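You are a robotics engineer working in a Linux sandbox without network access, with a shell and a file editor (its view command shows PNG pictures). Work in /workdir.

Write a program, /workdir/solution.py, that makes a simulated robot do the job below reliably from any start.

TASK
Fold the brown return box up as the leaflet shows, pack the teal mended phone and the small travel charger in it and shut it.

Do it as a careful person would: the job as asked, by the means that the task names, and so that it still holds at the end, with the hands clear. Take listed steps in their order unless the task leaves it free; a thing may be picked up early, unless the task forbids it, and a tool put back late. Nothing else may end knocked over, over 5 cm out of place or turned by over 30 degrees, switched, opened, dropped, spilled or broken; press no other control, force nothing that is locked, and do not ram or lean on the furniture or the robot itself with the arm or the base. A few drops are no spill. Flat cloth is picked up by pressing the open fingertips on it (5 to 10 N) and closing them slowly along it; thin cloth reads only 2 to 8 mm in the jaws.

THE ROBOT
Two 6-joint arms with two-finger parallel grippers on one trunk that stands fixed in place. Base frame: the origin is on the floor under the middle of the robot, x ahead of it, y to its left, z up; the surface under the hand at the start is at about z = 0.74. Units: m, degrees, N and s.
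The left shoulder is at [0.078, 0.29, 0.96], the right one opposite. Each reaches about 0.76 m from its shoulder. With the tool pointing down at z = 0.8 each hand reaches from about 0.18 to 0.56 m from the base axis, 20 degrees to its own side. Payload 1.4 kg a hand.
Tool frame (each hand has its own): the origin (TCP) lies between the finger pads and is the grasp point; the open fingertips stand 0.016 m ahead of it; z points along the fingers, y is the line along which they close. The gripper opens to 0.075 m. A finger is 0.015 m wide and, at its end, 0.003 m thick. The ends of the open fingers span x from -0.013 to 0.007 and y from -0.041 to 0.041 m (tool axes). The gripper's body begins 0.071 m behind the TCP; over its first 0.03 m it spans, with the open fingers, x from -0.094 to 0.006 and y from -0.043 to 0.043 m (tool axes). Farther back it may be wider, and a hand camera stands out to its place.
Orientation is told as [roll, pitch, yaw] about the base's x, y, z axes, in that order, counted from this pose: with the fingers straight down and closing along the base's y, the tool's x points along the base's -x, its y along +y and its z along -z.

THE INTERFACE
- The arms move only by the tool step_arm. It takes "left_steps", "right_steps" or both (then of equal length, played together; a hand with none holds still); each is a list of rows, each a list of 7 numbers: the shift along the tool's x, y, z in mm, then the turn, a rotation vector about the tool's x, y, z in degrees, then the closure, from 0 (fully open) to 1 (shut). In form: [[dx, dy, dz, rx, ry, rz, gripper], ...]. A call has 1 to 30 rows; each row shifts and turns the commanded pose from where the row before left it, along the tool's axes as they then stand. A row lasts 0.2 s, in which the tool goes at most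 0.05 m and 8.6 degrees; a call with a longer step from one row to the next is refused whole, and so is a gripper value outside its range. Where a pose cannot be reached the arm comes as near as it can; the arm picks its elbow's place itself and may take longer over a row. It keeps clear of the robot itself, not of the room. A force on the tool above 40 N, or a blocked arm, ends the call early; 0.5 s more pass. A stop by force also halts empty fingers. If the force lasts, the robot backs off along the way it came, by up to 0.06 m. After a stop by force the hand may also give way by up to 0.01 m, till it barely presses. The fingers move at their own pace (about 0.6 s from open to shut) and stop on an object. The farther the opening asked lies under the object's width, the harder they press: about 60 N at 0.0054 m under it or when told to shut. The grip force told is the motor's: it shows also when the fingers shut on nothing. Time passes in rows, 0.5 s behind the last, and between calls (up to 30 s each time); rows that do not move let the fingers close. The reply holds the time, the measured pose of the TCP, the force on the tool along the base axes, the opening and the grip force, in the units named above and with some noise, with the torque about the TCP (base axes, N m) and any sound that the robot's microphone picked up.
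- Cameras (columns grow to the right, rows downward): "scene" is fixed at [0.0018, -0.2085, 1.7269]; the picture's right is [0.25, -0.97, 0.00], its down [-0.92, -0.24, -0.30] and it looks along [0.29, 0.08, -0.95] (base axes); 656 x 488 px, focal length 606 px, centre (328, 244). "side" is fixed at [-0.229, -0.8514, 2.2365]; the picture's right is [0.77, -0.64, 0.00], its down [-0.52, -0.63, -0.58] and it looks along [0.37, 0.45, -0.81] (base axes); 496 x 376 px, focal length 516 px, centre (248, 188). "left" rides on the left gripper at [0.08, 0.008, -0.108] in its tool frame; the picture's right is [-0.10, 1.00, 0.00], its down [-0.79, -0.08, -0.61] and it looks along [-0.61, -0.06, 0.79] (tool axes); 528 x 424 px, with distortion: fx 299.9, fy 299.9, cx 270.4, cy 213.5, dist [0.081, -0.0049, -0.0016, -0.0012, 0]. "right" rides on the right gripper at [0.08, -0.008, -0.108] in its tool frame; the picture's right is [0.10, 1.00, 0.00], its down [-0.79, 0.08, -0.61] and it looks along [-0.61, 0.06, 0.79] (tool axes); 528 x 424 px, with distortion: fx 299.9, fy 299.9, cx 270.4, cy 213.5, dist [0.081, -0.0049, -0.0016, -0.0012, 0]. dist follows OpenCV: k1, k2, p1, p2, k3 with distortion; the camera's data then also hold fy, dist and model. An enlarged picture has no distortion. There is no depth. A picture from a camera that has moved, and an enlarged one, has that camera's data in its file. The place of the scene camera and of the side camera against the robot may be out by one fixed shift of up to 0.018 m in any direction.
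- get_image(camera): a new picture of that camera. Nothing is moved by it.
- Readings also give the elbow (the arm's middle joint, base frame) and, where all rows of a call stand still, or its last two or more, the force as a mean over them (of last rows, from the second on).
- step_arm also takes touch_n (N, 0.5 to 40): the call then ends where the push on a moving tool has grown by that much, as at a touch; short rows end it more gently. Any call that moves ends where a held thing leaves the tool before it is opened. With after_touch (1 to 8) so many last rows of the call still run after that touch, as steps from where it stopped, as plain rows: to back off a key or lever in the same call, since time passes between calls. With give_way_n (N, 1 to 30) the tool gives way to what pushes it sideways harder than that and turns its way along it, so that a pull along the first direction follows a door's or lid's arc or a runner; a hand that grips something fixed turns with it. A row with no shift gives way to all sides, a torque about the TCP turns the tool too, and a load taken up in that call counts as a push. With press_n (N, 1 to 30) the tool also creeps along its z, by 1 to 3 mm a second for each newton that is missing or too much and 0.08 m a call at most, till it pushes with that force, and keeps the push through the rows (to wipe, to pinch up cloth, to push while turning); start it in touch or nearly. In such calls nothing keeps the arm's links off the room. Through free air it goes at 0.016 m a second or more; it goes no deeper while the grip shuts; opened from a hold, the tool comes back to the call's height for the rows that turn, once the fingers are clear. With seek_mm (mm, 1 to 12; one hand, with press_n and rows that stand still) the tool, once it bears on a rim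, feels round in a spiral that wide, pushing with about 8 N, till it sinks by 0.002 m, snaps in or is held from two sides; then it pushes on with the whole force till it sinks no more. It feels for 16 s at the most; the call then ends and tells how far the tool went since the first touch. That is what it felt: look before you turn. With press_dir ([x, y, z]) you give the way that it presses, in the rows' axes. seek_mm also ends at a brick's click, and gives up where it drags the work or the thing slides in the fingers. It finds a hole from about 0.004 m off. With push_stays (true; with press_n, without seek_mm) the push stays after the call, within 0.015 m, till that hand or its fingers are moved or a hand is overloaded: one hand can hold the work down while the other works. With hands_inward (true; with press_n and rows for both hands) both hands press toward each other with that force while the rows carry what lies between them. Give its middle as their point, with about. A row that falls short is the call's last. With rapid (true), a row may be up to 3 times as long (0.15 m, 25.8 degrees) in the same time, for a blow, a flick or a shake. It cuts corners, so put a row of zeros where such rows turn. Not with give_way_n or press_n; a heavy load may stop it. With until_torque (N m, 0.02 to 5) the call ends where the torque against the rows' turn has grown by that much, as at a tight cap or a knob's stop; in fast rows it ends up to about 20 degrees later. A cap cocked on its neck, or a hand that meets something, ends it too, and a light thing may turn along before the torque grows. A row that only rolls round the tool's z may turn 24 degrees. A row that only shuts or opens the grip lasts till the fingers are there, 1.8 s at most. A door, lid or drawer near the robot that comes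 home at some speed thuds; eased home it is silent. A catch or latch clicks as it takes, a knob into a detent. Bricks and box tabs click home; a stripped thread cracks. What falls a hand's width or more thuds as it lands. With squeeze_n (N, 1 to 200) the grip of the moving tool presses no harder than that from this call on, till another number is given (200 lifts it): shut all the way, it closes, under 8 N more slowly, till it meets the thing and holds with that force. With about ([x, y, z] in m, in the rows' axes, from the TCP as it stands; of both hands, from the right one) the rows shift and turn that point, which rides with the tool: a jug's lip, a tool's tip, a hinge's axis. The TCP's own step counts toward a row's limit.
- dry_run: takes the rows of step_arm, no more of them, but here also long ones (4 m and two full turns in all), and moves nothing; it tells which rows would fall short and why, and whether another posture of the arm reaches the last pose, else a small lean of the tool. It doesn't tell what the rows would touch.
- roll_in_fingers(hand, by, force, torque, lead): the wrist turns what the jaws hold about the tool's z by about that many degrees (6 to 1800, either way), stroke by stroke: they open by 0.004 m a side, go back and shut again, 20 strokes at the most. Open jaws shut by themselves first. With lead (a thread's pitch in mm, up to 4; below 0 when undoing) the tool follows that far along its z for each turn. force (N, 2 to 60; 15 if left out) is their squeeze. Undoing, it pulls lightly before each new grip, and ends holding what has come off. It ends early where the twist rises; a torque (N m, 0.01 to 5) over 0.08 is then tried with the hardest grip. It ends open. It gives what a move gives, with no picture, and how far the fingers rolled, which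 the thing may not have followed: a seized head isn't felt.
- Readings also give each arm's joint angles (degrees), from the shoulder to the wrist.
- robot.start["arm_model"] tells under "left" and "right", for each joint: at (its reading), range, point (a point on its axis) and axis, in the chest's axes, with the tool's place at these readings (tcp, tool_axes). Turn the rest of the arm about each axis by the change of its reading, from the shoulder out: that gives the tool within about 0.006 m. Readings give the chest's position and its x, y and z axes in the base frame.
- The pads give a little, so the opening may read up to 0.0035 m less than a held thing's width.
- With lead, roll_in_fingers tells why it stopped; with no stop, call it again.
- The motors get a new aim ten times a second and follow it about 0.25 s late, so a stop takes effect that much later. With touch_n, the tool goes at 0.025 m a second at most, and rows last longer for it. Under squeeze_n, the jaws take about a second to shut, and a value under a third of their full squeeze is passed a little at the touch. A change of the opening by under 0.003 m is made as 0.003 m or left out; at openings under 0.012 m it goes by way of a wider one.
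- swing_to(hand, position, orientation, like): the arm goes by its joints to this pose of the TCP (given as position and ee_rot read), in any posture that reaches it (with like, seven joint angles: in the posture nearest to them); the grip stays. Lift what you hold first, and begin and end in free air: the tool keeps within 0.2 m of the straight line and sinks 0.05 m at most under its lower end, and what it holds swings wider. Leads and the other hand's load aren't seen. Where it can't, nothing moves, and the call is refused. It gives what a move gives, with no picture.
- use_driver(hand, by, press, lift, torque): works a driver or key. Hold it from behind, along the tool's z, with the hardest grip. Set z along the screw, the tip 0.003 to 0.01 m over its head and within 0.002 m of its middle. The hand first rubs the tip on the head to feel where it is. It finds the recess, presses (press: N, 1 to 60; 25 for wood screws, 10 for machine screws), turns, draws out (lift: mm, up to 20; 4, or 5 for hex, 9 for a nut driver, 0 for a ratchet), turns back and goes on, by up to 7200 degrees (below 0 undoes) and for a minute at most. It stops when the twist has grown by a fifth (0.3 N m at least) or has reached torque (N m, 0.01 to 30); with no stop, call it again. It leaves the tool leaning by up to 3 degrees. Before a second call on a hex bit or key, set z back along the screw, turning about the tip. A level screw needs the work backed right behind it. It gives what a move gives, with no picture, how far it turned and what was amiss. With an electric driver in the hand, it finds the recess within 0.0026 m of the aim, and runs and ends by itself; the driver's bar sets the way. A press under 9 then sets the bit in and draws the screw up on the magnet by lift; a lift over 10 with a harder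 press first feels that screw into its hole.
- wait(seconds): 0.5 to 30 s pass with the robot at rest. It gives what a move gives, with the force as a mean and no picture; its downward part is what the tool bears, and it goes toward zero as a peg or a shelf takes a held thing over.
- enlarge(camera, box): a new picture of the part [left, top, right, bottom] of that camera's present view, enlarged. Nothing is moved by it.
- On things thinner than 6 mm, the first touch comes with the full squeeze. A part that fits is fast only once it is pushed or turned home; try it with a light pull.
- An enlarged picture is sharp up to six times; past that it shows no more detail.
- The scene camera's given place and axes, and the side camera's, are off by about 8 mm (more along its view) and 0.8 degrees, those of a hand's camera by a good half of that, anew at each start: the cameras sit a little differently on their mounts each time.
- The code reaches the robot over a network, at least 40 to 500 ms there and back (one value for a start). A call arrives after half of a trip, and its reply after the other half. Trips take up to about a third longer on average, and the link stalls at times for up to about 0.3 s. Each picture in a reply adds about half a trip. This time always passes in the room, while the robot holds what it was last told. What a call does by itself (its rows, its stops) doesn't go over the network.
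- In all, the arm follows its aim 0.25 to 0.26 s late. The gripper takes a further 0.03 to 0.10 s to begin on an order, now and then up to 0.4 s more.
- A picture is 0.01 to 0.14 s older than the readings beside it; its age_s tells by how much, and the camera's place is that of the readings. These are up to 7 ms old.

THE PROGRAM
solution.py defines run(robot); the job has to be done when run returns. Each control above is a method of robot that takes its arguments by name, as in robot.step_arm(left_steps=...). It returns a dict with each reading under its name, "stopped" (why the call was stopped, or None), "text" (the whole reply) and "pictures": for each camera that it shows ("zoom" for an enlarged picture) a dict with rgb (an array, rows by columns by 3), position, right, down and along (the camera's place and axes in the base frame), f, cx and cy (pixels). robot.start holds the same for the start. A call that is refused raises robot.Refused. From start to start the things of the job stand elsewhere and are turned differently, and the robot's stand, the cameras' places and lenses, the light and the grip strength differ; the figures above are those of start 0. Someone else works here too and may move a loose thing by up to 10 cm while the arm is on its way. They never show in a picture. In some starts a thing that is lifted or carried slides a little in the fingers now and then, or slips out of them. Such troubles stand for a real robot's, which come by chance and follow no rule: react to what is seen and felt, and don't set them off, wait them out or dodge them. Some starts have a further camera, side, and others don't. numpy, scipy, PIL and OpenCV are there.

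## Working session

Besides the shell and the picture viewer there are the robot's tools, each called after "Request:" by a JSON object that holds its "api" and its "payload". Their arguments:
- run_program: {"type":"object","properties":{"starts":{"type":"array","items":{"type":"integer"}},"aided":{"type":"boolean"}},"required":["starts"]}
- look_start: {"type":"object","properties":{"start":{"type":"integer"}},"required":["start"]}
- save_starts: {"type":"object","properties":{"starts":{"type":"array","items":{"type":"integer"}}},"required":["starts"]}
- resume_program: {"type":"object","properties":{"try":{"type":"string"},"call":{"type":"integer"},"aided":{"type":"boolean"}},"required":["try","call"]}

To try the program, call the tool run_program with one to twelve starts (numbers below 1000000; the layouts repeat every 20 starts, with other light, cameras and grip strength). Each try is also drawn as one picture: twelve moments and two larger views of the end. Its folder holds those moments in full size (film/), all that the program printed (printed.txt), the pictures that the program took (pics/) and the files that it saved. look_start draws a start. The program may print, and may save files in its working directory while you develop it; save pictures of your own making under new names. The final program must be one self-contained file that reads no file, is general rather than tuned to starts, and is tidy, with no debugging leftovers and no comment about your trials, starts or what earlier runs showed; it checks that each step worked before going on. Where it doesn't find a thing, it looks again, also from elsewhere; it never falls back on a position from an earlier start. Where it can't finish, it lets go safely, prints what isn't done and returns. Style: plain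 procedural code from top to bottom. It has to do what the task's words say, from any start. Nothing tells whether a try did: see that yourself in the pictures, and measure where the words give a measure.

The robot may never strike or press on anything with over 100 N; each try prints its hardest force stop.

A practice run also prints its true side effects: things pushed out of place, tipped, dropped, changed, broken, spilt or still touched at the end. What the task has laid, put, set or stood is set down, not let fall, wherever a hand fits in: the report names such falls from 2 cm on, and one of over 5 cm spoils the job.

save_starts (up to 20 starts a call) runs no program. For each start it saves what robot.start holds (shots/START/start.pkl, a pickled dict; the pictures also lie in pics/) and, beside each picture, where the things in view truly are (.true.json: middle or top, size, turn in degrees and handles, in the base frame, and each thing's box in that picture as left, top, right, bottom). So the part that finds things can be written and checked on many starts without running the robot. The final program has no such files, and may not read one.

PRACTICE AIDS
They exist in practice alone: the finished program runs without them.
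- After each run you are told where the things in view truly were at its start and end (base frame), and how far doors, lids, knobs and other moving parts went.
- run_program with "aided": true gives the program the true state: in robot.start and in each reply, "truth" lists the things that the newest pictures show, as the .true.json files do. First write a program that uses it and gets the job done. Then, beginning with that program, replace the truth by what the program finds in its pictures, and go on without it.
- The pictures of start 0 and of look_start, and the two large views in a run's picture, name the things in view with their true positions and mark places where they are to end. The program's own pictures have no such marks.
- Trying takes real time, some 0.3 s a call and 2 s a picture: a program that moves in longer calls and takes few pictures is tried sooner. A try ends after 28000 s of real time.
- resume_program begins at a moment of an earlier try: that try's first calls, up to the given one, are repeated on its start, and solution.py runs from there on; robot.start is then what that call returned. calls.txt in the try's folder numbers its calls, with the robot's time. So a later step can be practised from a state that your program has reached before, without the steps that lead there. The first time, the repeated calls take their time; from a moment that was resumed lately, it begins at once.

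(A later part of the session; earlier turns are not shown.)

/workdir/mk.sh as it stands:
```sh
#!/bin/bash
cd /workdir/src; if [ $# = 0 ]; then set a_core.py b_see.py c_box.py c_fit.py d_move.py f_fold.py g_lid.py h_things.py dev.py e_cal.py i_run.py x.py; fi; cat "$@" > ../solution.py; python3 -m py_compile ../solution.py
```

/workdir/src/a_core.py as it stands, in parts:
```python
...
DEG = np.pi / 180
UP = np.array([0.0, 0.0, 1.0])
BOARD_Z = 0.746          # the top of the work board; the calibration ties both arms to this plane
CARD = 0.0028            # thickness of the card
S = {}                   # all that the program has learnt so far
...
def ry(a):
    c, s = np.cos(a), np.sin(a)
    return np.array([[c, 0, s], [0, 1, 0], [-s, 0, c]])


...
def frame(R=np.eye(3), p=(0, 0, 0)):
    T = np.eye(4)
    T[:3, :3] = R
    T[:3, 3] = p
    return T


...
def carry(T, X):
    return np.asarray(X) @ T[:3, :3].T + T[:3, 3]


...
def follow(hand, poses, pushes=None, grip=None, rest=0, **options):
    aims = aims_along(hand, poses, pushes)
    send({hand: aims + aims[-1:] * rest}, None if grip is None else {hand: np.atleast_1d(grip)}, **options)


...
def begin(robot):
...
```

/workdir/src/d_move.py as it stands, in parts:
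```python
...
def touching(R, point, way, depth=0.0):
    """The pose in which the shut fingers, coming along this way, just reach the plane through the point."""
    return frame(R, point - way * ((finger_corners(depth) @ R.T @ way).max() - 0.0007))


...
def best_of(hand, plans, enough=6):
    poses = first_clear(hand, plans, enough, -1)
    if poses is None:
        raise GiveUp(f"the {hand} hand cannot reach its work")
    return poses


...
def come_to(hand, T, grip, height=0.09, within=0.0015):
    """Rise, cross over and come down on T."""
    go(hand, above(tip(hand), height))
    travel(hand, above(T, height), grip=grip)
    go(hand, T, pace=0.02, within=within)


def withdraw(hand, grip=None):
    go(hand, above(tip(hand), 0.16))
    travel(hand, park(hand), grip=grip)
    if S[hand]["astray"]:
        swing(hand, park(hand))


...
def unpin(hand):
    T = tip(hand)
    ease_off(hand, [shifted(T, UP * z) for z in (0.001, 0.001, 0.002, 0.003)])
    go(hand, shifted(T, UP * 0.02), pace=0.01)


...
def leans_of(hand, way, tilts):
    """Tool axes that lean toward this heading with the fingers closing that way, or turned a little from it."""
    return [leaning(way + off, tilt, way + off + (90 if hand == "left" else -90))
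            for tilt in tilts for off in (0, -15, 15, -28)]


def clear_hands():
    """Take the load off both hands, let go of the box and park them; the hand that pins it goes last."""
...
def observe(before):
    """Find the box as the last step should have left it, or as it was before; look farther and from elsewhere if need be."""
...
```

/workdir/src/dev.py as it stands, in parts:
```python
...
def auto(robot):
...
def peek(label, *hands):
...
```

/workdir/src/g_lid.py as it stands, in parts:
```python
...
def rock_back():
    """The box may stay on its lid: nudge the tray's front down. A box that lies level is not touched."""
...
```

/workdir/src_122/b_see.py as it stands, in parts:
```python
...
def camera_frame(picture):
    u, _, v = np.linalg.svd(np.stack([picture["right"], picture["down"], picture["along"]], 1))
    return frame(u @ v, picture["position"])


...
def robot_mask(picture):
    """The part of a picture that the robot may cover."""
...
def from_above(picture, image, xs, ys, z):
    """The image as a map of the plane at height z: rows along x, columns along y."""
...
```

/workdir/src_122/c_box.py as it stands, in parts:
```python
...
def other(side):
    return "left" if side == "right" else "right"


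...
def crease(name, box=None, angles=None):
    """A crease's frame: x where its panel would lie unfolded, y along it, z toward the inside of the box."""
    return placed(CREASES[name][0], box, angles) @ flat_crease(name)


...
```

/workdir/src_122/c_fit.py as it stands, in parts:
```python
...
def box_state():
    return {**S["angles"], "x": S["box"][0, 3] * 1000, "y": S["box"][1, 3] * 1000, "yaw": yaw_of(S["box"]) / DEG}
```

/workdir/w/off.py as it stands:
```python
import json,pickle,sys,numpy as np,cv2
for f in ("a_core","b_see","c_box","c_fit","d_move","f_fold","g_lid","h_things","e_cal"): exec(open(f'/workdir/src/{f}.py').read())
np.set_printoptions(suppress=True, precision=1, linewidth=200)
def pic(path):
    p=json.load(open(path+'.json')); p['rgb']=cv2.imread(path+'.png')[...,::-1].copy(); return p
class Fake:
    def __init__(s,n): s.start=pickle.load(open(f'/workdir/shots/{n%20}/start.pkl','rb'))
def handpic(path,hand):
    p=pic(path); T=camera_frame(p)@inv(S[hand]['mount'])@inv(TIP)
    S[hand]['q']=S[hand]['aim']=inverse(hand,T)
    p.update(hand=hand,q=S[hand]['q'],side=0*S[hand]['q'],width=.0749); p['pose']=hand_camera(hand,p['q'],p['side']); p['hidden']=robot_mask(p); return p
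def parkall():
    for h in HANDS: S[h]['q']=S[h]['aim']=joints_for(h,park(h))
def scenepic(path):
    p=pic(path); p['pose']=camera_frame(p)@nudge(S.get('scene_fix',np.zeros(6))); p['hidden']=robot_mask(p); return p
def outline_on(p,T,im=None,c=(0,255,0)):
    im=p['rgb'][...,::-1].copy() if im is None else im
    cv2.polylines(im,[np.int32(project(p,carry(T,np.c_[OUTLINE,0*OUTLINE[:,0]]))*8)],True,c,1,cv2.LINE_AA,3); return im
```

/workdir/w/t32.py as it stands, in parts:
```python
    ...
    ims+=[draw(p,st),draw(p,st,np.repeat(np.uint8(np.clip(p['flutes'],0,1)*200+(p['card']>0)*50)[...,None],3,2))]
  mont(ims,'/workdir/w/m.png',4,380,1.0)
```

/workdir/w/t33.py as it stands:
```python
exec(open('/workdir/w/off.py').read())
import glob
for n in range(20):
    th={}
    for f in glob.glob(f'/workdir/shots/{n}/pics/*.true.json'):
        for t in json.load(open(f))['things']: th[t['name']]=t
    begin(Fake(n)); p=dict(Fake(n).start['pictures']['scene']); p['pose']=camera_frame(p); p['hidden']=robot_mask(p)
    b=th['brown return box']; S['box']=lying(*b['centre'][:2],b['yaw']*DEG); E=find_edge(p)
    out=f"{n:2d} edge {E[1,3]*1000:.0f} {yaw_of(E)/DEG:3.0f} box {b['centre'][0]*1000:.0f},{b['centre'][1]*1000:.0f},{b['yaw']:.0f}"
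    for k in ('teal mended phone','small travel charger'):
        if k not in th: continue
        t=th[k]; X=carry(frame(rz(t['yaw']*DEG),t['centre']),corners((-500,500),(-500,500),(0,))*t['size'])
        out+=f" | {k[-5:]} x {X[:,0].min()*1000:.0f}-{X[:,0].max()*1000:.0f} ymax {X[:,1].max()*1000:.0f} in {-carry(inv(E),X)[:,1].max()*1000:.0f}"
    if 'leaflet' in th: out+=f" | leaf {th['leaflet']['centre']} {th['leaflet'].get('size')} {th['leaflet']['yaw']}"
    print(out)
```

View /workdir/runs/138_start8/film.png

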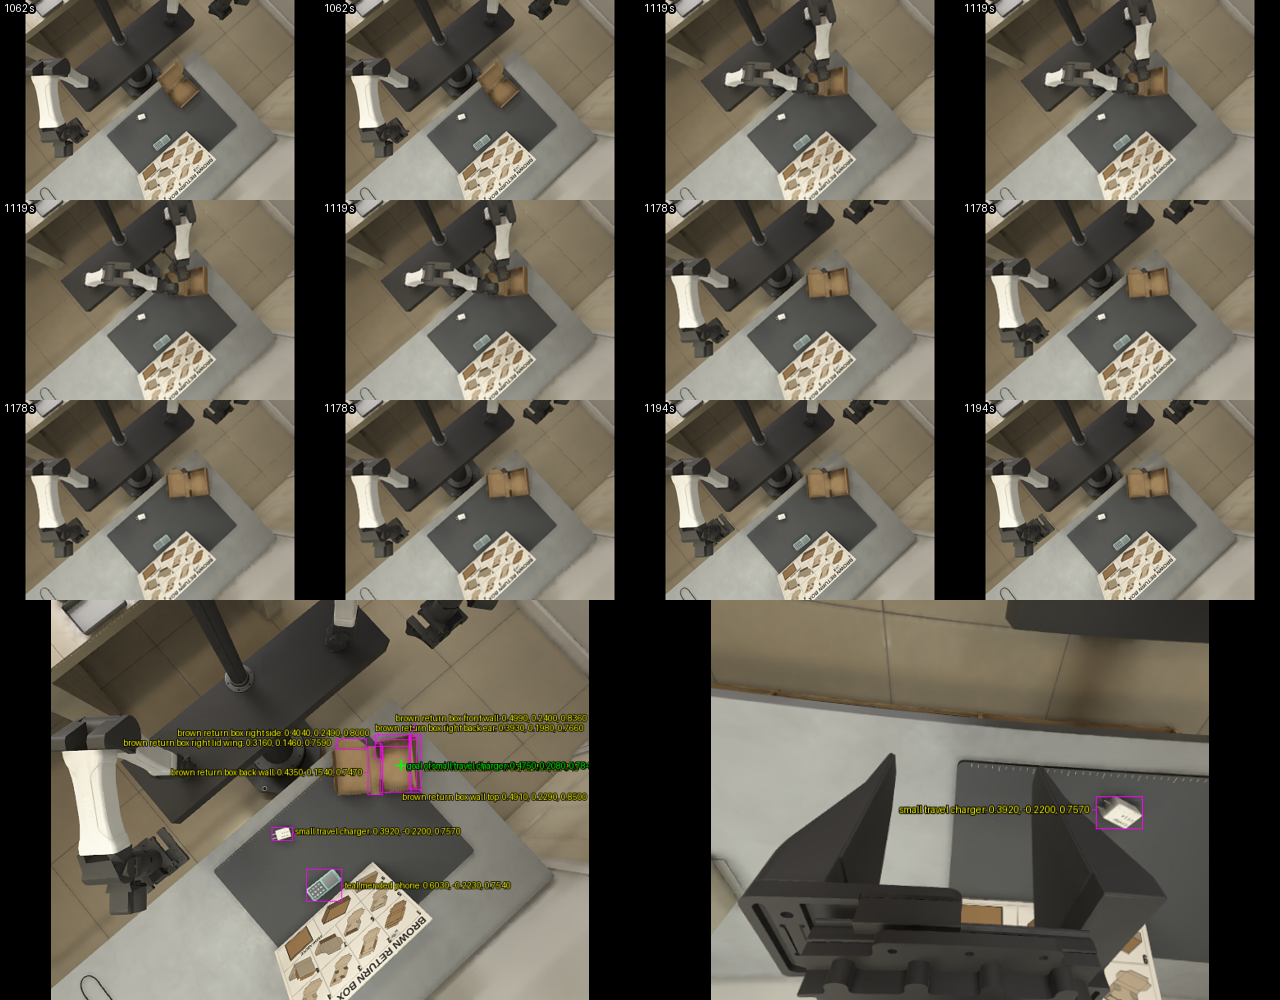

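```bash
cd /workdir && cat > src/x.py <<'E'


def pin_only(pinner, out, r, force, tilt=31):
    def rocking(R):
        panels = [crease("back") @ frame(ry(-angle * DEG)) for angle in np.linspace(S["angles"]["back"] + 14, 0, 16)]
        return [touching(R, carry(P, (r, 0, CARD / 2)), -P[:3, 2]) for P in panels]

    rock = best_of(pinner, map(rocking, leans_of(pinner, out + 180, (tilt,))), 3)
    come_to(pinner, rock[0], 1.0, 0.14)
    forces = np.r_[np.zeros(len(rock) - 3), np.linspace(1, force, 8)]
    follow(pinner, rock + rock[-1:] * 5, [[(-UP * f, None)] for f in forces], rest=2)
    for k in range(4):
        peek("rocked", pinner)
    print([np.array(S["robot"].step_arm(**{other(pinner) + "_steps": [[0, 0, 0.2 * (-1) ** k, 0, 0, 0, 0]]})[pinner + "_wrist_force"]) for k in range(6)])
    unpin(pinner)
    follow(pinner, rock[-5::-1])
    withdraw(pinner)
    rock_back()
    observe(box_state())


def run(robot):
    at = auto(robot)
    S["peeks"] = ["blocked", "peak", "rocked", "broken"]
    S["mute"] = ["ear", "inner", "top", "front", "side"]
    for r, f in ((0.094, 18), (0.075, 18)):
        try:
            pin_only("right", 90, r, f)
        except GiveUp as e:
            print(e); clear_hands(); rock_back(); observe(box_state())
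E
./mk.sh; python3 w/t33.py 2>/dev/null | head -30
```

```text
 0 edge 184  -3 box 461,104,41 | phone x 444-492 ymax -133 in 311 | arger x 217-285 ymax -148 in 341
 1 edge 246   0 box 468,180,-55 | phone x 412-532 ymax -187 in 433 | arger x 383-449 ymax -87 in 332
 2 edge 325  -0 box 510,247,135 | phone x 412-532 ymax -102 in 426 | arger x 376-446 ymax -18 in 343
 3 edge 244  -0 box 360,168,-36 | phone x 321-443 ymax -176 in 420 | arger x 409-453 ymax -88 in 331 | leaf [0.618, -0.245, 0.879] [0.42, 0.193, 0.265] -90.0
 4 edge 229  -1 box 497,166,90 | phone x 430-550 ymax -121 in 349 | arger x 269-325 ymax -79 in 309
 5 edge 356   2 box 481,249,134 | phone x 467-583 ymax 19 in 343 | arger x 285-325 ymax -61 in 414
 6 edge 217   3 box 405,143,-92 | phone x 446-522 ymax -121 in 342 | arger x 271-309 ymax -204 in 417
 7 edge 300  -2 box 507,180,7 | phone x 496-586 ymax -102 in 397 | arger x 380-442 ymax -48 in 348
 8 edge 211  -0 box 536,140,144 | phone x 577-629 ymax -166 in 377 | arger x 365-419 ymax -186 in 397
 9 edge 211  -1 box 395,147,-123 | phone x 425-485 ymax -212 in 422 | arger x 324-394 ymax -201 in 412
10 edge 352  -0 box 372,291,-90 | phone x 436-490 ymax -27 in 378 | arger x 328-374 ymax 26 in 326
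11 edge 306  -2 box 503,169,-93 | phone x 465-555 ymax -98 in 399 | arger x 385-425 ymax -73 in 380
12 edge 345   1 box 494,263,-73 | phone x 399-501 ymax -4 in 349 | arger x 279-343 ymax -100 in 444
13 edge 177   1 box 463,85,119 | phone x 212-258 ymax -186 in 358 | arger x 298-336 ymax -222 in 396 | leaf [0.619, -0.296, 0.879] [0.42, 0.193, 0.265] -89.0
14 edge 186   5 box 516,102,113 | phone x 439-531 ymax -232 in 424 | arger x 295-365 ymax -141 in 321
15 edge 167  -1 box 448,102,-93 | phone x 405-469 ymax -111 in 277 | arger x 321-391 ymax -170 in 338 | leaf [0.612, -0.294, 0.879] [0.42, 0.193, 0.265] -90.0
16 edge 155  -1 box 427,83,-48 | phone x 243-363 ymax -189 in 345 | arger x 279-343 ymax -306 in 463 | leaf [0.634, -0.353, 0.879] [0.42, 0.193, 0.265] -91.0
17 edge 234   0 box 465,187,-169 | phone x 460-578 ymax -122 in 357 | arger x 357-425 ymax -154 in 388
18 edge 165   6 box 426,84,-26 | phone x 402-522 ymax -274 in 438 | arger x 405-475 ymax -185 in 350
19 edge 323  -5 box 487,169,-20 | phone x 482-576 ymax -97 in 407 | arger x 458-528 ymax -22 in 338
```

Request:
{"api": "resume_program", "payload": {"try": "136_start8", "call": 631, "aided": true}}

```text
start 8: the program ran to its end; ended at 1170 s after 62 calls; force stops 0; side effects: none; picture: runs/139_start8/film.png
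truly, at the start (base frame, m): brown return box middle [0.536, 0.14, 0.747], turned 144.0 degrees; teal mended phone middle [0.603, -0.223, 0.754], turned 87.0 degrees; brown return box inside top [0.535, 0.139, 0.749], turned 144.0 degrees; small travel charger middle [0.392, -0.221, 0.757], turned -114.0 degrees; brown return box right front ear middle [0.502, 0.266, 0.747], turned to -0.0 degrees (shut 90.0, open 0.0); brown return box right side middle [0.454, 0.2, 0.747], turned to 0.0 degrees (shut 90.0, open 0.0); brown return box right back ear middle [0.407, 0.134, 0.747], turned to 0.0 degrees (shut 90.0, open 0.0); brown return box wall top middle [0.597, 0.224, 0.747], turned to -0.0 degrees (shut 90.0, open 0.0); brown return box front wall middle [0.583, 0.206, 0.747], turned to -0.0 degrees (shut 90.0, open 0.0); brown return box inner wall middle [0.61, 0.243, 0.747], turned to -0.0 degrees (shut 90.0, open 0.0); brown return box right lid wing middle [0.368, 0.064, 0.747], turned to 0.0 degrees (shut 90.0, open 0.0)
truly, at the end (base frame, m): brown return box middle [0.458, 0.097, 0.747], turned 94.0 degrees; teal mended phone middle [0.603, -0.223, 0.754], turned 87.0 degrees; brown return box inside top [0.456, 0.097, 0.749], turned 94.0 degrees; small travel charger middle [0.392, -0.221, 0.757], turned -114.0 degrees; brown return box right lid wing middle [0.305, 0.178, 0.795], turned to 1.4 degrees (shut 90.0, open 0.0); brown return box lid flap middle [0.267, 0.084, 0.834], turned to 77.7 degrees (shut 90.0, open 0.0); brown return box right back ear middle [0.396, 0.153, 0.767], turned to 91.6 degrees (shut 90.0, open 0.0); brown return box right side middle [0.452, 0.179, 0.767], turned to 88.6 degrees (shut 90.0, open 0.0); brown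 return box lid middle [0.313, 0.087, 0.794], turned to -2.7 degrees (shut 90.0, open 0.0)
truly, parts that move: brown return box right front ear turns from 90 (shut) to 0 (open) degrees: -0 at the start, -0 to -0 on the way, -0 at the end; brown return box right side turns from 90 (shut) to 0 (open) degrees: 0 at the start, 0 to 88.6 on the way, 88.6 at the end; brown return box right back ear turns from 90 (shut) to 0 (open) degrees: 0 at the start, 0 to 91.7 on the way, 91.6 at the end; brown return box wall top turns from 90 (shut) to 0 (open) degrees: -0 at the start, -0 to 79.5 on the way, 79.5 at the end; brown return box front wall turns from 90 (shut) to 0 (open) degrees: -0 at the start, -0 to 89.3 on the way, 89.3 at the end; brown return box inner wall turns from 90 (shut) to 0 (open) degrees: -0 at the start, -0 to 99.3 on the way, 99.3 at the end; brown return box right lid wing turns from 90 (shut) to 0 (open) degrees: 0 at the start, 0 to 1.5 on the way, 1.4 at the end; brown return box lid flap turns from 90 (shut) to 0 (open) degrees: 77.9 at the start, 77.7 to 77.9 on the way, 77.7 at the end
rocked r[-10 162  -7] w0 F[-1 -2 21] box-1+19-0t44 | bk 41, Lwing 86, lid -4, flap 78 
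rocked r[-10 162  -7] w0 F[-1 -2 21] box-1+19-0t44 | bk 41, Lwing 86, lid -4, flap 78 
rocked r[-10 162  -7] w0 F[-1 -2 21] box-1+19-0t44 | bk 41, Lwing 86, lid -4, flap 78 
rocked r[-10 162  -7] w0 F[-1 -2 21] box-1+19-0t44 | bk 41, Lwing 86, lid -4, flap 78 
[array([-1.3, -0.7, 20.6]), array([-0.7, -1.6, 20.3]), array([-0.6, -1.9, 21.6]), array([ 0.6, -3.5, 23. ]), array([-0.7, -3. , 23.9]), array([-0.9, -2.1, 23.3])]
662 left w 457,89,91 flap 64(78!) Lwing 85
rocked r[-11 141  -5] w0 F[ 0 -6 29] box-1+11-1t32 | bk 34, Lwing 86, lid -9, flap 78 
rocked r[-11 141  -5] w0 F[ 0 -6 29] box-1+11+0t32 | bk 33, Lwing 86, lid -9, flap 78 
rocked r[-11 141  -5] w0 F[ 0 -6 29] box+0+10+0t31 | bk 32, Lwing 86, lid -8, flap 78 
rocked r[-11 141  -5] w0 F[ 0 -6 29] box+1+9+0t30 | bk 31, Lwing 86, lid -8, flap 78 
[array([ 0.4, -6.7, 26.4]), array([-0.5, -5.9, 25.1]), array([ 0.1, -6. , 26.4]), array([ 0.2, -4.4, 23.9]), array([-0.5, -6.3, 25.8]), array([ 0.2, -5.6, 25.4])]
693 left w 460,95,94 bk 27 flap 66(78!) Lwing 84
```

```bash
cd /workdir && cat w/t33.py; cat w/lib.py; ls shots | tr '\n' ' '; sed -n 1,140p src/b_see.py
```

```text
exec(open('/workdir/w/off.py').read())
import glob
for n in range(20):
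    th={}
    for f in glob.glob(f'/workdir/shots/{n}/pics/*.true.json'):
        for t in json.load(open(f))['things']: th[t['name']]=t
    begin(Fake(n)); p=dict(Fake(n).start['pictures']['scene']); p['pose']=camera_frame(p); p['hidden']=robot_mask(p)
    b=th['brown return box']; S['box']=lying(*b['centre'][:2],b['yaw']*DEG); E=find_edge(p)
    out=f"{n:2d} edge {E[1,3]*1000:.0f} {yaw_of(E)/DEG:3.0f} box {b['centre'][0]*1000:.0f},{b['centre'][1]*1000:.0f},{b['yaw']:.0f}"
    for k in ('teal mended phone','small travel charger'):
        if k not in th: continue
        t=th[k]; X=carry(frame(rz(t['yaw']*DEG),t['centre']),corners((-500,500),(-500,500),(0,))*t['size'])
        out+=f" | {k[-5:]} x {X[:,0].min()*1000:.0f}-{X[:,0].max()*1000:.0f} ymax {X[:,1].max()*1000:.0f} in {-carry(inv(E),X)[:,1].max()*1000:.0f}"
    if 'leaflet' in th: out+=f" | leaf {th['leaflet']['centre']} {th['leaflet'].get('size')} {th['leaflet']['yaw']}"
    print(out)
import pickle,sys,numpy as np
for f in ("a_core","b_see","c_box","c_fit","d_move","f_fold","g_lid","h_things"): exec(open(f'/workdir/src/{f}.py').read())
np.set_printoptions(suppress=True, precision=1, linewidth=200)
def load(p):
    st,n=pickle.load(open(p,'rb')); S.clear(); S.update(st)
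def seg(a,b,n=4): return np.array(a)+np.linspace(0,1,n)[:,None]*(np.array(b)-a)
NAMES=np.repeat(['fing','bar','body','cam','motor','link','fore'],4)
def balls(hand,q):
    sh,el,pi,wr,T=links(hand,q); T=T@TIP; A=rz(q[0])@ry(q[1]+q[2]+q[3])
    loc=np.vstack([seg([0,0,0.],[-.044,0,-.08]),seg([-.044,-.053,-.111],[-.044,.053,-.111]),seg([-.044,0,-.11],[-.044,0,-.18]),seg([0.,0,-.125],[.064,0,-.125])])
    return np.vstack([carry(T,loc),seg(wr,wr-A[:,0]*.082),seg(wr,pi),seg(pi,el)]),np.r_[np.linspace(.033,.059,4),np.repeat([.028,.03,.022,.029,.046,.04],4)]
def gap(ql,qr):
    a,r=balls('left',ql); b,s=balls('right',qr)
    d=np.linalg.norm(a[:,None]-b[None],axis=2)-r[:,None]-s[None]
    i,j=np.unravel_index(d.argmin(),d.shape)
    return round(d.min()*1000),f"{NAMES[i]}-{NAMES[j]}"
def cmd(hand,T,f=(0,0,0)):
    q=joints_for(hand,T); return q+give(hand,q,np.array(f,float))
0 1 10 11 12 13 14 15 16 17 18 19 2 3 4 5 6 7 8 9 

# ---------------------------------------------------------------- the blank (mm; u to its right, v toward the lid)

HALF_OUTLINE = [
    (27.5, -145.3), (30.5, -148.3), (60.5, -148.3), (63, -145.3), (75.8, -145.3), (78.7, -107.7), (79, -102),
    (83.3, -102), (83.3, -68), (82, -62), (82.5, -59), (84.8, -59), (84.8, -109.3), (109.3, -109.3), (119, -89.5),
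    (119, -59), (121, -59), (121, 59), (119, 59), (119, 85), (109, 105), (85, 105), (85, 59), (82, 59), (82, 102),
    (78.3, 102), (78.3, 107.3), (83.5, 108.2), (88.3, 111.3), (96.3, 119.5), (102.5, 129), (108.4, 141),
    (108.4, 195.5), (78.3, 208), (78.3, 215), (72.3, 215.5), (60.5, 245.3)]
OUTLINE = np.array(HALF_OUTLINE + [(-u, v) for u, v in HALF_OUTLINE[::-1]]) / 1000


def edge_samples(polygon, step, shortest):
    """Points along a polygon's longer edges, with the outward normals."""
    turn = np.sign(cv2.contourArea(polygon.astype(np.float32), True))
    points, normals = [], []
    for a, b in zip(polygon, np.roll(polygon, -1, 0)):
        length = norm(b - a)
        if length >= shortest:
            n = max(1, int((length - 0.003) / step))
            for t in (np.arange(n) + 0.5) / n:
                points.append(a + (b - a) * (0.0015 + t * (length - 0.003)) / length)
                normals.append(turn * np.array([b[1] - a[1], a[0] - b[0]]) / length)
    return np.array(points), np.array(normals)


def lying(x, y, yaw):
    return frame(rz(yaw), (x, y, BOARD_Z + CARD / 2))


# ---------------------------------------------------------------- cameras

def camera_frame(picture):
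    u, _, v = np.linalg.svd(np.stack([picture["right"], picture["down"], picture["along"]], 1))
    return frame(u @ v, picture["position"])


def pixels(picture, X):
    """Where points given in the camera's own axes fall in the picture."""
    depth = np.maximum(X[..., 2], 1e-3)
    x, y = X[..., 0] / depth, X[..., 1] / depth
    if picture.get("dist") is not None:
        k1, k2, p1, p2, k3 = picture["dist"]
        r2 = np.minimum(x * x + y * y, 4)
        k = 1 + r2 * (k1 + r2 * (k2 + r2 * k3))
        x, y = x * k + 2 * p1 * x * y + p2 * (r2 + 2 * x * x), y * k + p1 * (r2 + 2 * y * y) + 2 * p2 * x * y
    return np.stack([picture["cx"] + picture["f"] * x, picture["cy"] + picture.get("fy", picture["f"]) * y], -1)


def project(picture, X):
    return pixels(picture, carry(inv(picture["pose"]), X))


def hand_camera(hand, q, side, fix=None):
    fix = S[hand]["fix"] if fix is None else fix
    return true_tip(hand, q, side, fix) @ S[hand]["mount"] @ nudge(fix[12:18])


def look(camera):
    picture = dict(S["robot"].get_image(camera=camera)["pictures"][camera])
    if camera in HANDS:
        picture.update(hand=camera, q=S[camera]["q"], side=play_side(camera), width=S[camera]["width"])
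        picture["pose"] = hand_camera(camera, picture["q"], picture["side"])
    else:
        picture["pose"] = camera_frame(picture) @ nudge(S.get("scene_fix", np.zeros(6)))
    picture["hidden"] = robot_mask(picture)
    return picture


def look_closely(points):
    """An enlarged part of the scene camera's view that holds these points."""
    view = S["scene"]
    spots = project(view, points)
    middle, half = (spots.max(0) + spots.min(0)) / 2, (spots.max(0) - spots.min(0)) / 2 + 8
    size = np.array(view["rgb"].shape[1::-1])
    half = size * np.clip((half / size).max(), 1 / 12, 0.5)
    middle = np.clip(middle, half, size - half)
    box = [int(v) for v in (*(middle - half), *(middle + half))]
    picture = dict(S["robot"].enlarge(camera="scene", box=box)["pictures"]["zoom"])
    picture["pose"] = camera_frame(picture) @ nudge(S.get("scene_fix", np.zeros(6)))
    picture["hidden"] = robot_mask(picture)
    return picture


def corners(xs, ys, zs):
    return np.array([(x, y, z) for x in xs for y in ys for z in zs]) / 1000


BODY = [corners((-80, 75), (-130, 130), (1480,)), corners((-90, 170), (-450, 450), (860,))]     # the robot's head and shelf


def hand_shapes(width):
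    """Convex pieces of a gripper, in the axes of its fingertips."""
    shapes = []
    for s in (-1, 1):
        half = width * 500
        cuts = [corners((back, 7), (s * half, s * (half + thick)), (-depth,))
                for depth, back, thick in ((0, -6, 2.5), (29, -32, 8), (52, -55, 18), (77, -98, 28), (90, -98, 28))]
        shapes += [np.vstack(pair) for pair in zip(cuts, cuts[1:])]
    return shapes + [corners((-98, 10), (-48 - width * 100, 48 + width * 100), (-82, -112))]


def arm_shapes(hand):
    """Convex pieces of a whole arm as it stands, in the base frame."""
    T = tip(hand)
    shapes = [carry(T, s) for s in hand_shapes(S[hand]["width"])]
    shapes += [carry(T, corners((-80, -8), (-36, 36), (-110, -165))), carry(T, corners((-20, 80), (-2, 18), (-117, -133))),
               carry(T, corners((72, 112), (-20, 24), (-106, -146)))]
    joints = links(hand, S[hand]["q"])[:4]
    ball = np.vstack([corners((-577, 577), (-577, 577), (-577, 577)), np.eye(3), -np.eye(3)])
    for a, b, radius in zip(joints, joints[1:], (0.06, 0.055, 0.065)):
        shapes.append(np.vstack([a + ball * radius, b + ball * radius]))
    return shapes


def robot_mask(picture):
    """The part of a picture that the robot may cover."""
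    mask = np.zeros(picture["rgb"].shape[:2], np.uint8)
    for hand in HANDS:
        shapes = arm_shapes(hand)
        for shape in shapes[:9] if picture.get("hand") == hand else shapes:
            X = carry(inv(picture["pose"]), shape)
            if (X[:, 2] > 0.01).sum() > 2:
                spots = np.clip(pixels(picture, X[X[:, 2] > 0.01]), -5000, 5000)
                cv2.fillConvexPoly(mask, cv2.convexHull(spots.astype(np.int32)), 1)
    grow = 9 if S.get("calibrated") else 31
    return cv2.dilate(mask, np.ones((grow, grow), np.uint8)) > 0


def sample(image, spots):
    spots = spots.astype(np.float32)
    return cv2.remap(image, spots[..., 0], spots[..., 1], cv2.INTER_LINEAR, borderValue=(np.nan,) * 3)


def brownness(picture):
    rgb = cv2.GaussianBlur(picture["rgb"].astype(np.float32), (0, 0), 0.7)
    return rgb[..., 0] - rgb[..., 2]
```

```bash
cd /workdir && sed -n 140,370p src/b_see.py; cat > w/t50.py <<'E'
exec(open('/workdir/w/off.py').read())
tiles=[]
for n in range(20):
    begin(Fake(n)); p=dict(Fake(n).start['pictures']['scene']); p['pose']=camera_frame(p); p['hidden']=robot_mask(p)
    xs,ys=np.arange(0.15,0.8,0.0025),np.arange(-0.45,0.45,0.0025)
    v=np.stack([from_above(p,p['rgb'][...,c].astype(np.float32),xs,ys,BOARD_Z) for c in range(3)],-1)
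    v=np.uint8(np.nan_to_num(v))[::-1,::-1,::-1].copy()
    for x in (0.3,0.4,0.5,0.6):
        r=int((0.8-x)/0.0025); v[r,::4]=(0,255,255)
    for y in (-0.1,0,0.1,0.2,0.3):
        c=int((0.45-y)/0.0025); v[::4,c]=(0,255,255) if y else (0,0,255)
    cv2.putText(v,str(n),(3,18),0,0.6,(0,255,0),2)
    tiles.append(v)
cv2.imwrite('/workdir/w/m.png',np.vstack([np.hstack(tiles[i*5:i*5+5]) for i in range(4)]))
E
python3 w/t50.py
```

```text
def steepest_fall(image, spots, normals, reach):
    """How far along each normal the image falls most steeply, and by how much."""
    steps = np.arange(-reach - 1, reach + 1.01, 0.5)
    profile = sample(image, spots[:, None] + steps[None, :, None] * normals[:, None])
    fall = profile[:, :-4] - profile[:, 4:]
    seen = np.isfinite(fall[:, fall.shape[1] // 2])
    fall = np.nan_to_num(fall)
    i, k = np.arange(len(fall)), np.clip(fall.argmax(1), 1, fall.shape[1] - 2)
    a, b, c = fall[i, k - 1], fall[i, k], fall[i, k + 1]
    return steps[2:-2][k] + 0.5 * np.clip(0.5 * (a - c) / np.minimum(a - 2 * b + c, -1e-6), -1, 1), b * seen


def from_above(picture, image, xs, ys, z):
    """The image as a map of the plane at height z: rows along x, columns along y."""
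    x, y = np.meshgrid(xs, ys, indexing="ij")
    X = carry(inv(picture["pose"]), np.stack([x, y, np.full_like(x, z)], -1))
    spots = pixels(picture, X)
    spots[X[..., 2] < 0.02] = -9
    return sample(image, spots)


def warmth(picture):
    rgb = cv2.GaussianBlur(picture["rgb"].astype(np.float32), (0, 0), 0.8)
    return (rgb[..., 0] - rgb[..., 2]) / (rgb[..., 0] + rgb[..., 2] + 10)


def search_blank(picture):
    """The best match of the blank's outline on the table, and how clearly it stands out."""
    cell, half = 0.005, 56
    xs, ys = np.arange(-0.1, 1.0, cell), np.arange(-0.5, 0.75, cell)
    image = warmth(picture)
    image[picture["hidden"]] = np.nan
    view = from_above(picture, image, xs, ys, BOARD_Z + CARD)
    known = np.isfinite(view).astype(np.float32)
    view = np.nan_to_num(view)
    best = (-1, None)
    for yaw in np.arange(0, 360, 5) * DEG:
        inside = np.zeros((2 * half + 1,) * 2, np.uint8)
        cv2.fillPoly(inside, [np.int32(((OUTLINE @ rz(yaw)[:2, :2].T)[:, ::-1] / cell + half) * 16)], 1, shift=4)
        around = cv2.dilate(inside, np.ones((9, 9), np.uint8)) - inside
        rim = inside - cv2.erode(inside, np.ones((9, 9), np.uint8))
        means = []
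        for part in (rim, around):
            part = (part / part.sum()).astype(np.float32)
            share = cv2.matchTemplate(known, part, cv2.TM_CCORR)
            means.append(cv2.matchTemplate(view, part, cv2.TM_CCORR) / np.maximum(share, 0.01))
        score = (means[0] - means[1]) * np.sqrt(np.clip(share, 0, 1)) * (share > 0.4)
        i, j = np.unravel_index(score.argmax(), score.shape)
        if score[i, j] > best[0]:
            best = (score[i, j], lying(xs[i + half], ys[j + half], yaw))
    return best


def aim_roughly(picture, image, pose, points, normals):
    """Turn the camera so that the blank's outline best parts the card from what lies around it."""
    turns = Rotation.from_rotvec(corners(range(-10, 11), range(-10, 11), range(-6, 7, 2)) * 1000 * DEG).as_matrix()
    inner, outer = (carry(pose, np.c_[points, 0 * points[:, 0]] + s * normals) @ turns.transpose(0, 2, 1) for s in (-0.004, 0.004))
    fall = sample(image, pixels(picture, inner)) - sample(image, pixels(picture, outer))
    return frame(turns[(np.nansum(fall, 1) / (np.isfinite(fall).sum(1) + 40)).argmax()]) @ pose


def fit_blank(picture, guess, reaches=(30, 20, 10, 5, 3, 3)):
    """The flat blank's pose in the camera's axes, by its outline, with the weight that it deserves."""
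    points, normals = edge_samples(OUTLINE, 0.003, 0.008)
    keep = (np.abs(np.abs(points[:, 0]) - 0.0835) > 0.0035) | (np.abs(points[:, 1]) > 0.11)
    points, normals = points[keep], np.c_[normals[keep], np.zeros(keep.sum())]
    image = brownness(picture)
    image[picture["hidden"]] = np.nan
    pose = inv(picture["pose"]) @ guess
    if "hand" in picture:
        pose, reaches = aim_roughly(picture, image, pose, points, normals), (16, 12, 8, 5, 3, 3)
    first = pose
    for reach in reaches:
        facing = ((inv(pose)[:2, 3] - points) * normals[:, :2]).sum(1) > 0
        X = np.c_[points, np.where(facing, -CARD / 2, CARD / 2)]
        spots = pixels(picture, carry(pose, X))
        along = pixels(picture, carry(pose, X + np.cross(UP, normals) * 0.001)) - spots
        across = along[:, ::-1] * (1, -1) / np.maximum(np.linalg.norm(along, axis=1), 1e-9)[:, None]
        across *= np.sign((across * (pixels(picture, carry(pose, X + normals * 0.001)) - spots)).sum(1))[:, None]
        offset, fall = steepest_fall(image, spots, across, reach)
        good = (fall > 8) & (carry(pose, X)[:, 2] > 0.02)
        if good.sum() < 40:
            return None
        X, across, found = X[good], across[good], (spots + offset[:, None] * across)[good]
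        for _ in range(4):
            misses = [((pixels(picture, carry(pose @ nudge(x), X)) - found) * across).sum(1)
                      for x in np.vstack([np.zeros(6), np.eye(6) * 1e-5])]
            miss, J = misses[0], (np.array(misses[1:]) - misses[0]).T / 1e-5
            weight = 1 / (1 + (miss / max(0.5, reach / 6)) ** 2) ** (2 if reach < 8 else 1)
            H = J.T @ (J * weight[:, None])
            prior = np.diag([1e3, 1e3, 1e3, 1e3, 1e3, 1e2]) * reach ** 2
            moved = inv(first) @ pose
            pull = prior @ np.r_[moved[:3, 3], rotvec(moved[:3, :3])]
            pose = pose @ nudge(-np.linalg.solve(H + prior, J.T @ (weight * miss) + pull))
    close = np.abs(miss) < 1
    if close.sum() < 50 or close.mean() < 0.7:
        return None
    return pose, np.linalg.inv(H + np.eye(6))


def find_edge(picture):
    """The board's left edge, as a frame on it whose y points off the board; None where it doesn't show."""
    image = np.log(cv2.GaussianBlur(picture["rgb"].astype(np.float32).sum(2), (0, 0), 0.7) + 10)
    image[picture["hidden"]] = np.nan
    xs, ys = np.arange(0.15, 0.9, 0.004), np.arange(-0.1, 0.6, 0.001)
    view = from_above(picture, image, xs, ys, BOARD_Z)
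    blank = np.zeros(view.shape, np.uint8)
    spots = carry(S["box"], np.c_[OUTLINE, 0 * OUTLINE[:, 0]])
    cv2.fillPoly(blank, [np.int32((spots[:, 1::-1] - (ys[0], xs[0])) / (0.001, 0.004))], 1)
    view[cv2.dilate(blank, np.ones((9, 33), np.uint8)) > 0] = np.nan
    rise = np.nan_to_num(np.roll(view, -3, 1) - np.roll(view, 3, 1))
    board = np.nanmedian(view[38:90, :int((S["box"][1, 3] - ys[0]) * 1000)])
    step = np.nan_to_num(np.roll(view, -20, 1) - np.roll(view, 20, 1))
    dark = np.maximum(np.roll(view, 20, 1), np.roll(view, 40, 1)) < board + 0.25
    rise = np.clip(rise, 0, None) * ((step > 0.2) & dark)
    rows, best = np.arange(len(xs)), (0, None)
    for slope in np.arange(-0.3, 0.3, 0.004):
        columns = np.arange(170, 530)[:, None] + np.int32(np.round(slope * (xs - 0.4) * 1000))
        score = np.minimum(rise[rows, np.clip(columns, 8, len(ys) - 9)], 0.4).sum(1)
        if score.max() > best[0]:
            best = (score.max(), np.clip(columns[score.argmax()], 8, len(ys) - 9))
    if best[0] < 5:
        return None
    near = rise[rows[:, None], best[1][:, None] + np.arange(-7, 8)] ** 2
    strength = near.max(1)
    good = strength > 0.4 * np.percentile(strength[strength > 0.02], 70)
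    found = ys[best[1]] + near @ np.arange(-7, 8) / np.maximum(near.sum(1), 1e-9) / 1000
    dx, dy, x, y = cv2.fitLine(np.float32(np.c_[xs, found][good] * 1000), cv2.DIST_WELSCH, 1.0, 0.01, 0.001).ravel()
    return frame(rz(np.arctan(dy / dx)), (0.4, (y + (400 - x) * dy / dx) / 1000, BOARD_Z))


def find_apexes(picture):
    """The corners of the two open fingertips, where they show against something bright."""
    image = cv2.GaussianBlur(picture["rgb"][..., 0].astype(np.float32), (0, 0), 0.7)
    found = []
    for s in (-1, 1):
        T = inv(S[picture["hand"]]["mount"])
        guess = pixels(picture, carry(T, np.array([APEX * (1, s, 1), APEX * (1, s, 1) + (0, s * 0.0044, -0.024)])))
        x, y = guess[0].astype(int)
        patch = image[y - 50:y + 60, x - 45:x + 45]
        low, high = np.percentile(patch, [4, 60])
        dark = (patch < (low + high) / 2).astype(np.uint8)
        count, labels = cv2.connectedComponents(cv2.morphologyEx(dark, cv2.MORPH_OPEN, np.ones((4, 4), np.uint8)))
        finger = labels == np.bincount(labels[-1], minlength=count + 1)[1:].argmax() + 1
        rows, columns = np.nonzero(finger)
        if high < 2 * low or not len(rows) or not 10 < rows.min() < 90 or finger[rows.min() + 6].sum() > 22:
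            return None
        top = np.array([columns[rows <= rows.min() + 1].mean() + x - 45, rows.min() + y - 50.0])
        down = unit(guess[1] - guess[0])
        out = s * np.array([down[1], -down[0]])
        edge = top + np.arange(7, 26)[:, None] * down
        offset, fall = steepest_fall(-image, edge, np.tile(out, (len(edge), 1)), 6)
        slope, side = np.polyfit(np.arange(7, 26), offset, 1)
        end, fall_end = steepest_fall(-image, top + (side - np.arange(2, 4.1))[:, None] * out, np.tile(-down, (3, 1)), 4)
        if min(fall.min(), fall_end.min()) < 0.2 * (high - low) or abs(slope) > 0.15:
            return None
        found.append(top + side * out - end.mean() * down)
    return np.array(found)


# ---------------------------------------------------------------- calibration

APEX = np.array([0.005, 0.0406, -0.0003])      # outer corner of an open fingertip on the camera's side
# Per arm: joint zeros, shift and tilt of its foot, shift and turn of its camera on the mount.
FIX_GUESS = np.r_[np.zeros(10), -1.0 * DEG, np.zeros(7)]
FIX_SPREAD = np.r_[np.array([1, 1, 1, 3, 3, 3]) * DEG, [0.005] * 3, np.array([0.2, 0.3, 0.05]) * DEG,
                   [0.006] * 3, [0.4 * DEG] * 3]
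SCENE_SPREAD = np.r_[[0.012] * 3, [0.8 * DEG] * 3]
VIEW_NOISE = np.diag(np.r_[[0.0005] * 3, [0.1 * DEG] * 3] ** 2)


def use_view(picture, reaches=(30, 20, 10, 5, 3, 3)):
    """Add a picture of the flat blank to what the calibration goes by."""
    fit = fit_blank(picture, S["box"], reaches)
    if fit is None:
        return False
    hand = picture.get("hand")
    view = dict(seen=fit[0], weight=np.linalg.cholesky(np.linalg.inv(fit[1] + VIEW_NOISE)).T, spell=len(S["spells"]) - 1)
    if hand:
        S[hand]["views"].append(dict(view, q=picture["q"], side=picture["side"]))
        apexes = find_apexes(picture) if picture["width"] > 0.074 else None
        if apexes is not None:
            S[hand]["apexes"].append(apexes)
            S[hand]["lens"] = {k: picture[k] for k in ("f", "fy", "cx", "cy", "dist") if k in picture}
    else:
        S["scene_views"].append(dict(view, pose=camera_frame(picture)))
    return True


def calibrate():
    """Find the errors of both arms and of the cameras, and the blank's places, that explain all views best."""
    def unpack(x):
        fixes = {hand: FIX_GUESS + FIX_SPREAD * x[18 * i:18 * i + 18] for i, hand in enumerate(HANDS)}
        return fixes, SCENE_SPREAD * x[36:42], [lying(*p) for p in x[42:].reshape(-1, 3) * 0.01]

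    def misfit(view, camera, box):
        D = inv(view["seen"]) @ inv(camera) @ box
        return view["weight"] @ np.r_[D[:3, 3], cv2.Rodrigues(D[:3, :3])[0].ravel()]

    def misfits(x):
        fixes, scene, boxes = unpack(x)
        out = [misfit(v, v["pose"] @ nudge(scene), boxes[v["spell"]]) for v in S["scene_views"]]
        for hand in HANDS:
            out += [misfit(v, hand_camera(hand, v["q"], v["side"], fixes[hand]), boxes[v["spell"]]) for v in S[hand]["views"]]
            if S[hand]["apexes"]:
                X = carry(inv(S[hand]["mount"] @ nudge(fixes[hand][12:])), [APEX * (1, -1, 1), APEX])
                out.append((pixels(S[hand]["lens"], X) - np.median(S[hand]["apexes"], 0)).ravel() / 0.4)
        return np.concatenate(out + [x[:42]])

    start = np.r_[S["errors"], np.ravel([(*T[:2, 3], yaw_of(T)) for T in S["spells"]]) * 100]
    result = least_squares(misfits, start, loss="soft_l1", f_scale=2.0, xtol=1e-5, ftol=1e-4, max_nfev=25)
    fixes, S["scene_fix"], S["spells"] = unpack(result.x)
    S["errors"], S["box"] = result.x[:42], S["spells"][-1]
    S["scene"]["pose"] = camera_frame(S["scene"]) @ nudge(S["scene_fix"])
    for hand in HANDS:
        S[hand]["fix"] = fixes[hand]
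    return result.fun


def viewpoint(hand, target, R, distance):
    """The fingertips' pose from which the hand camera has the target just ahead of the fingers."""
    return frame(R, target - R @ (S[hand]["mount"][:3, 3] + distance * unit([-0.38, 0, 0.92])))


def park(hand):
    return frame(tool(-UP, [-1, 0, 0]), (0.22, 0.46 if hand == "left" else -0.46, 0.96))
```

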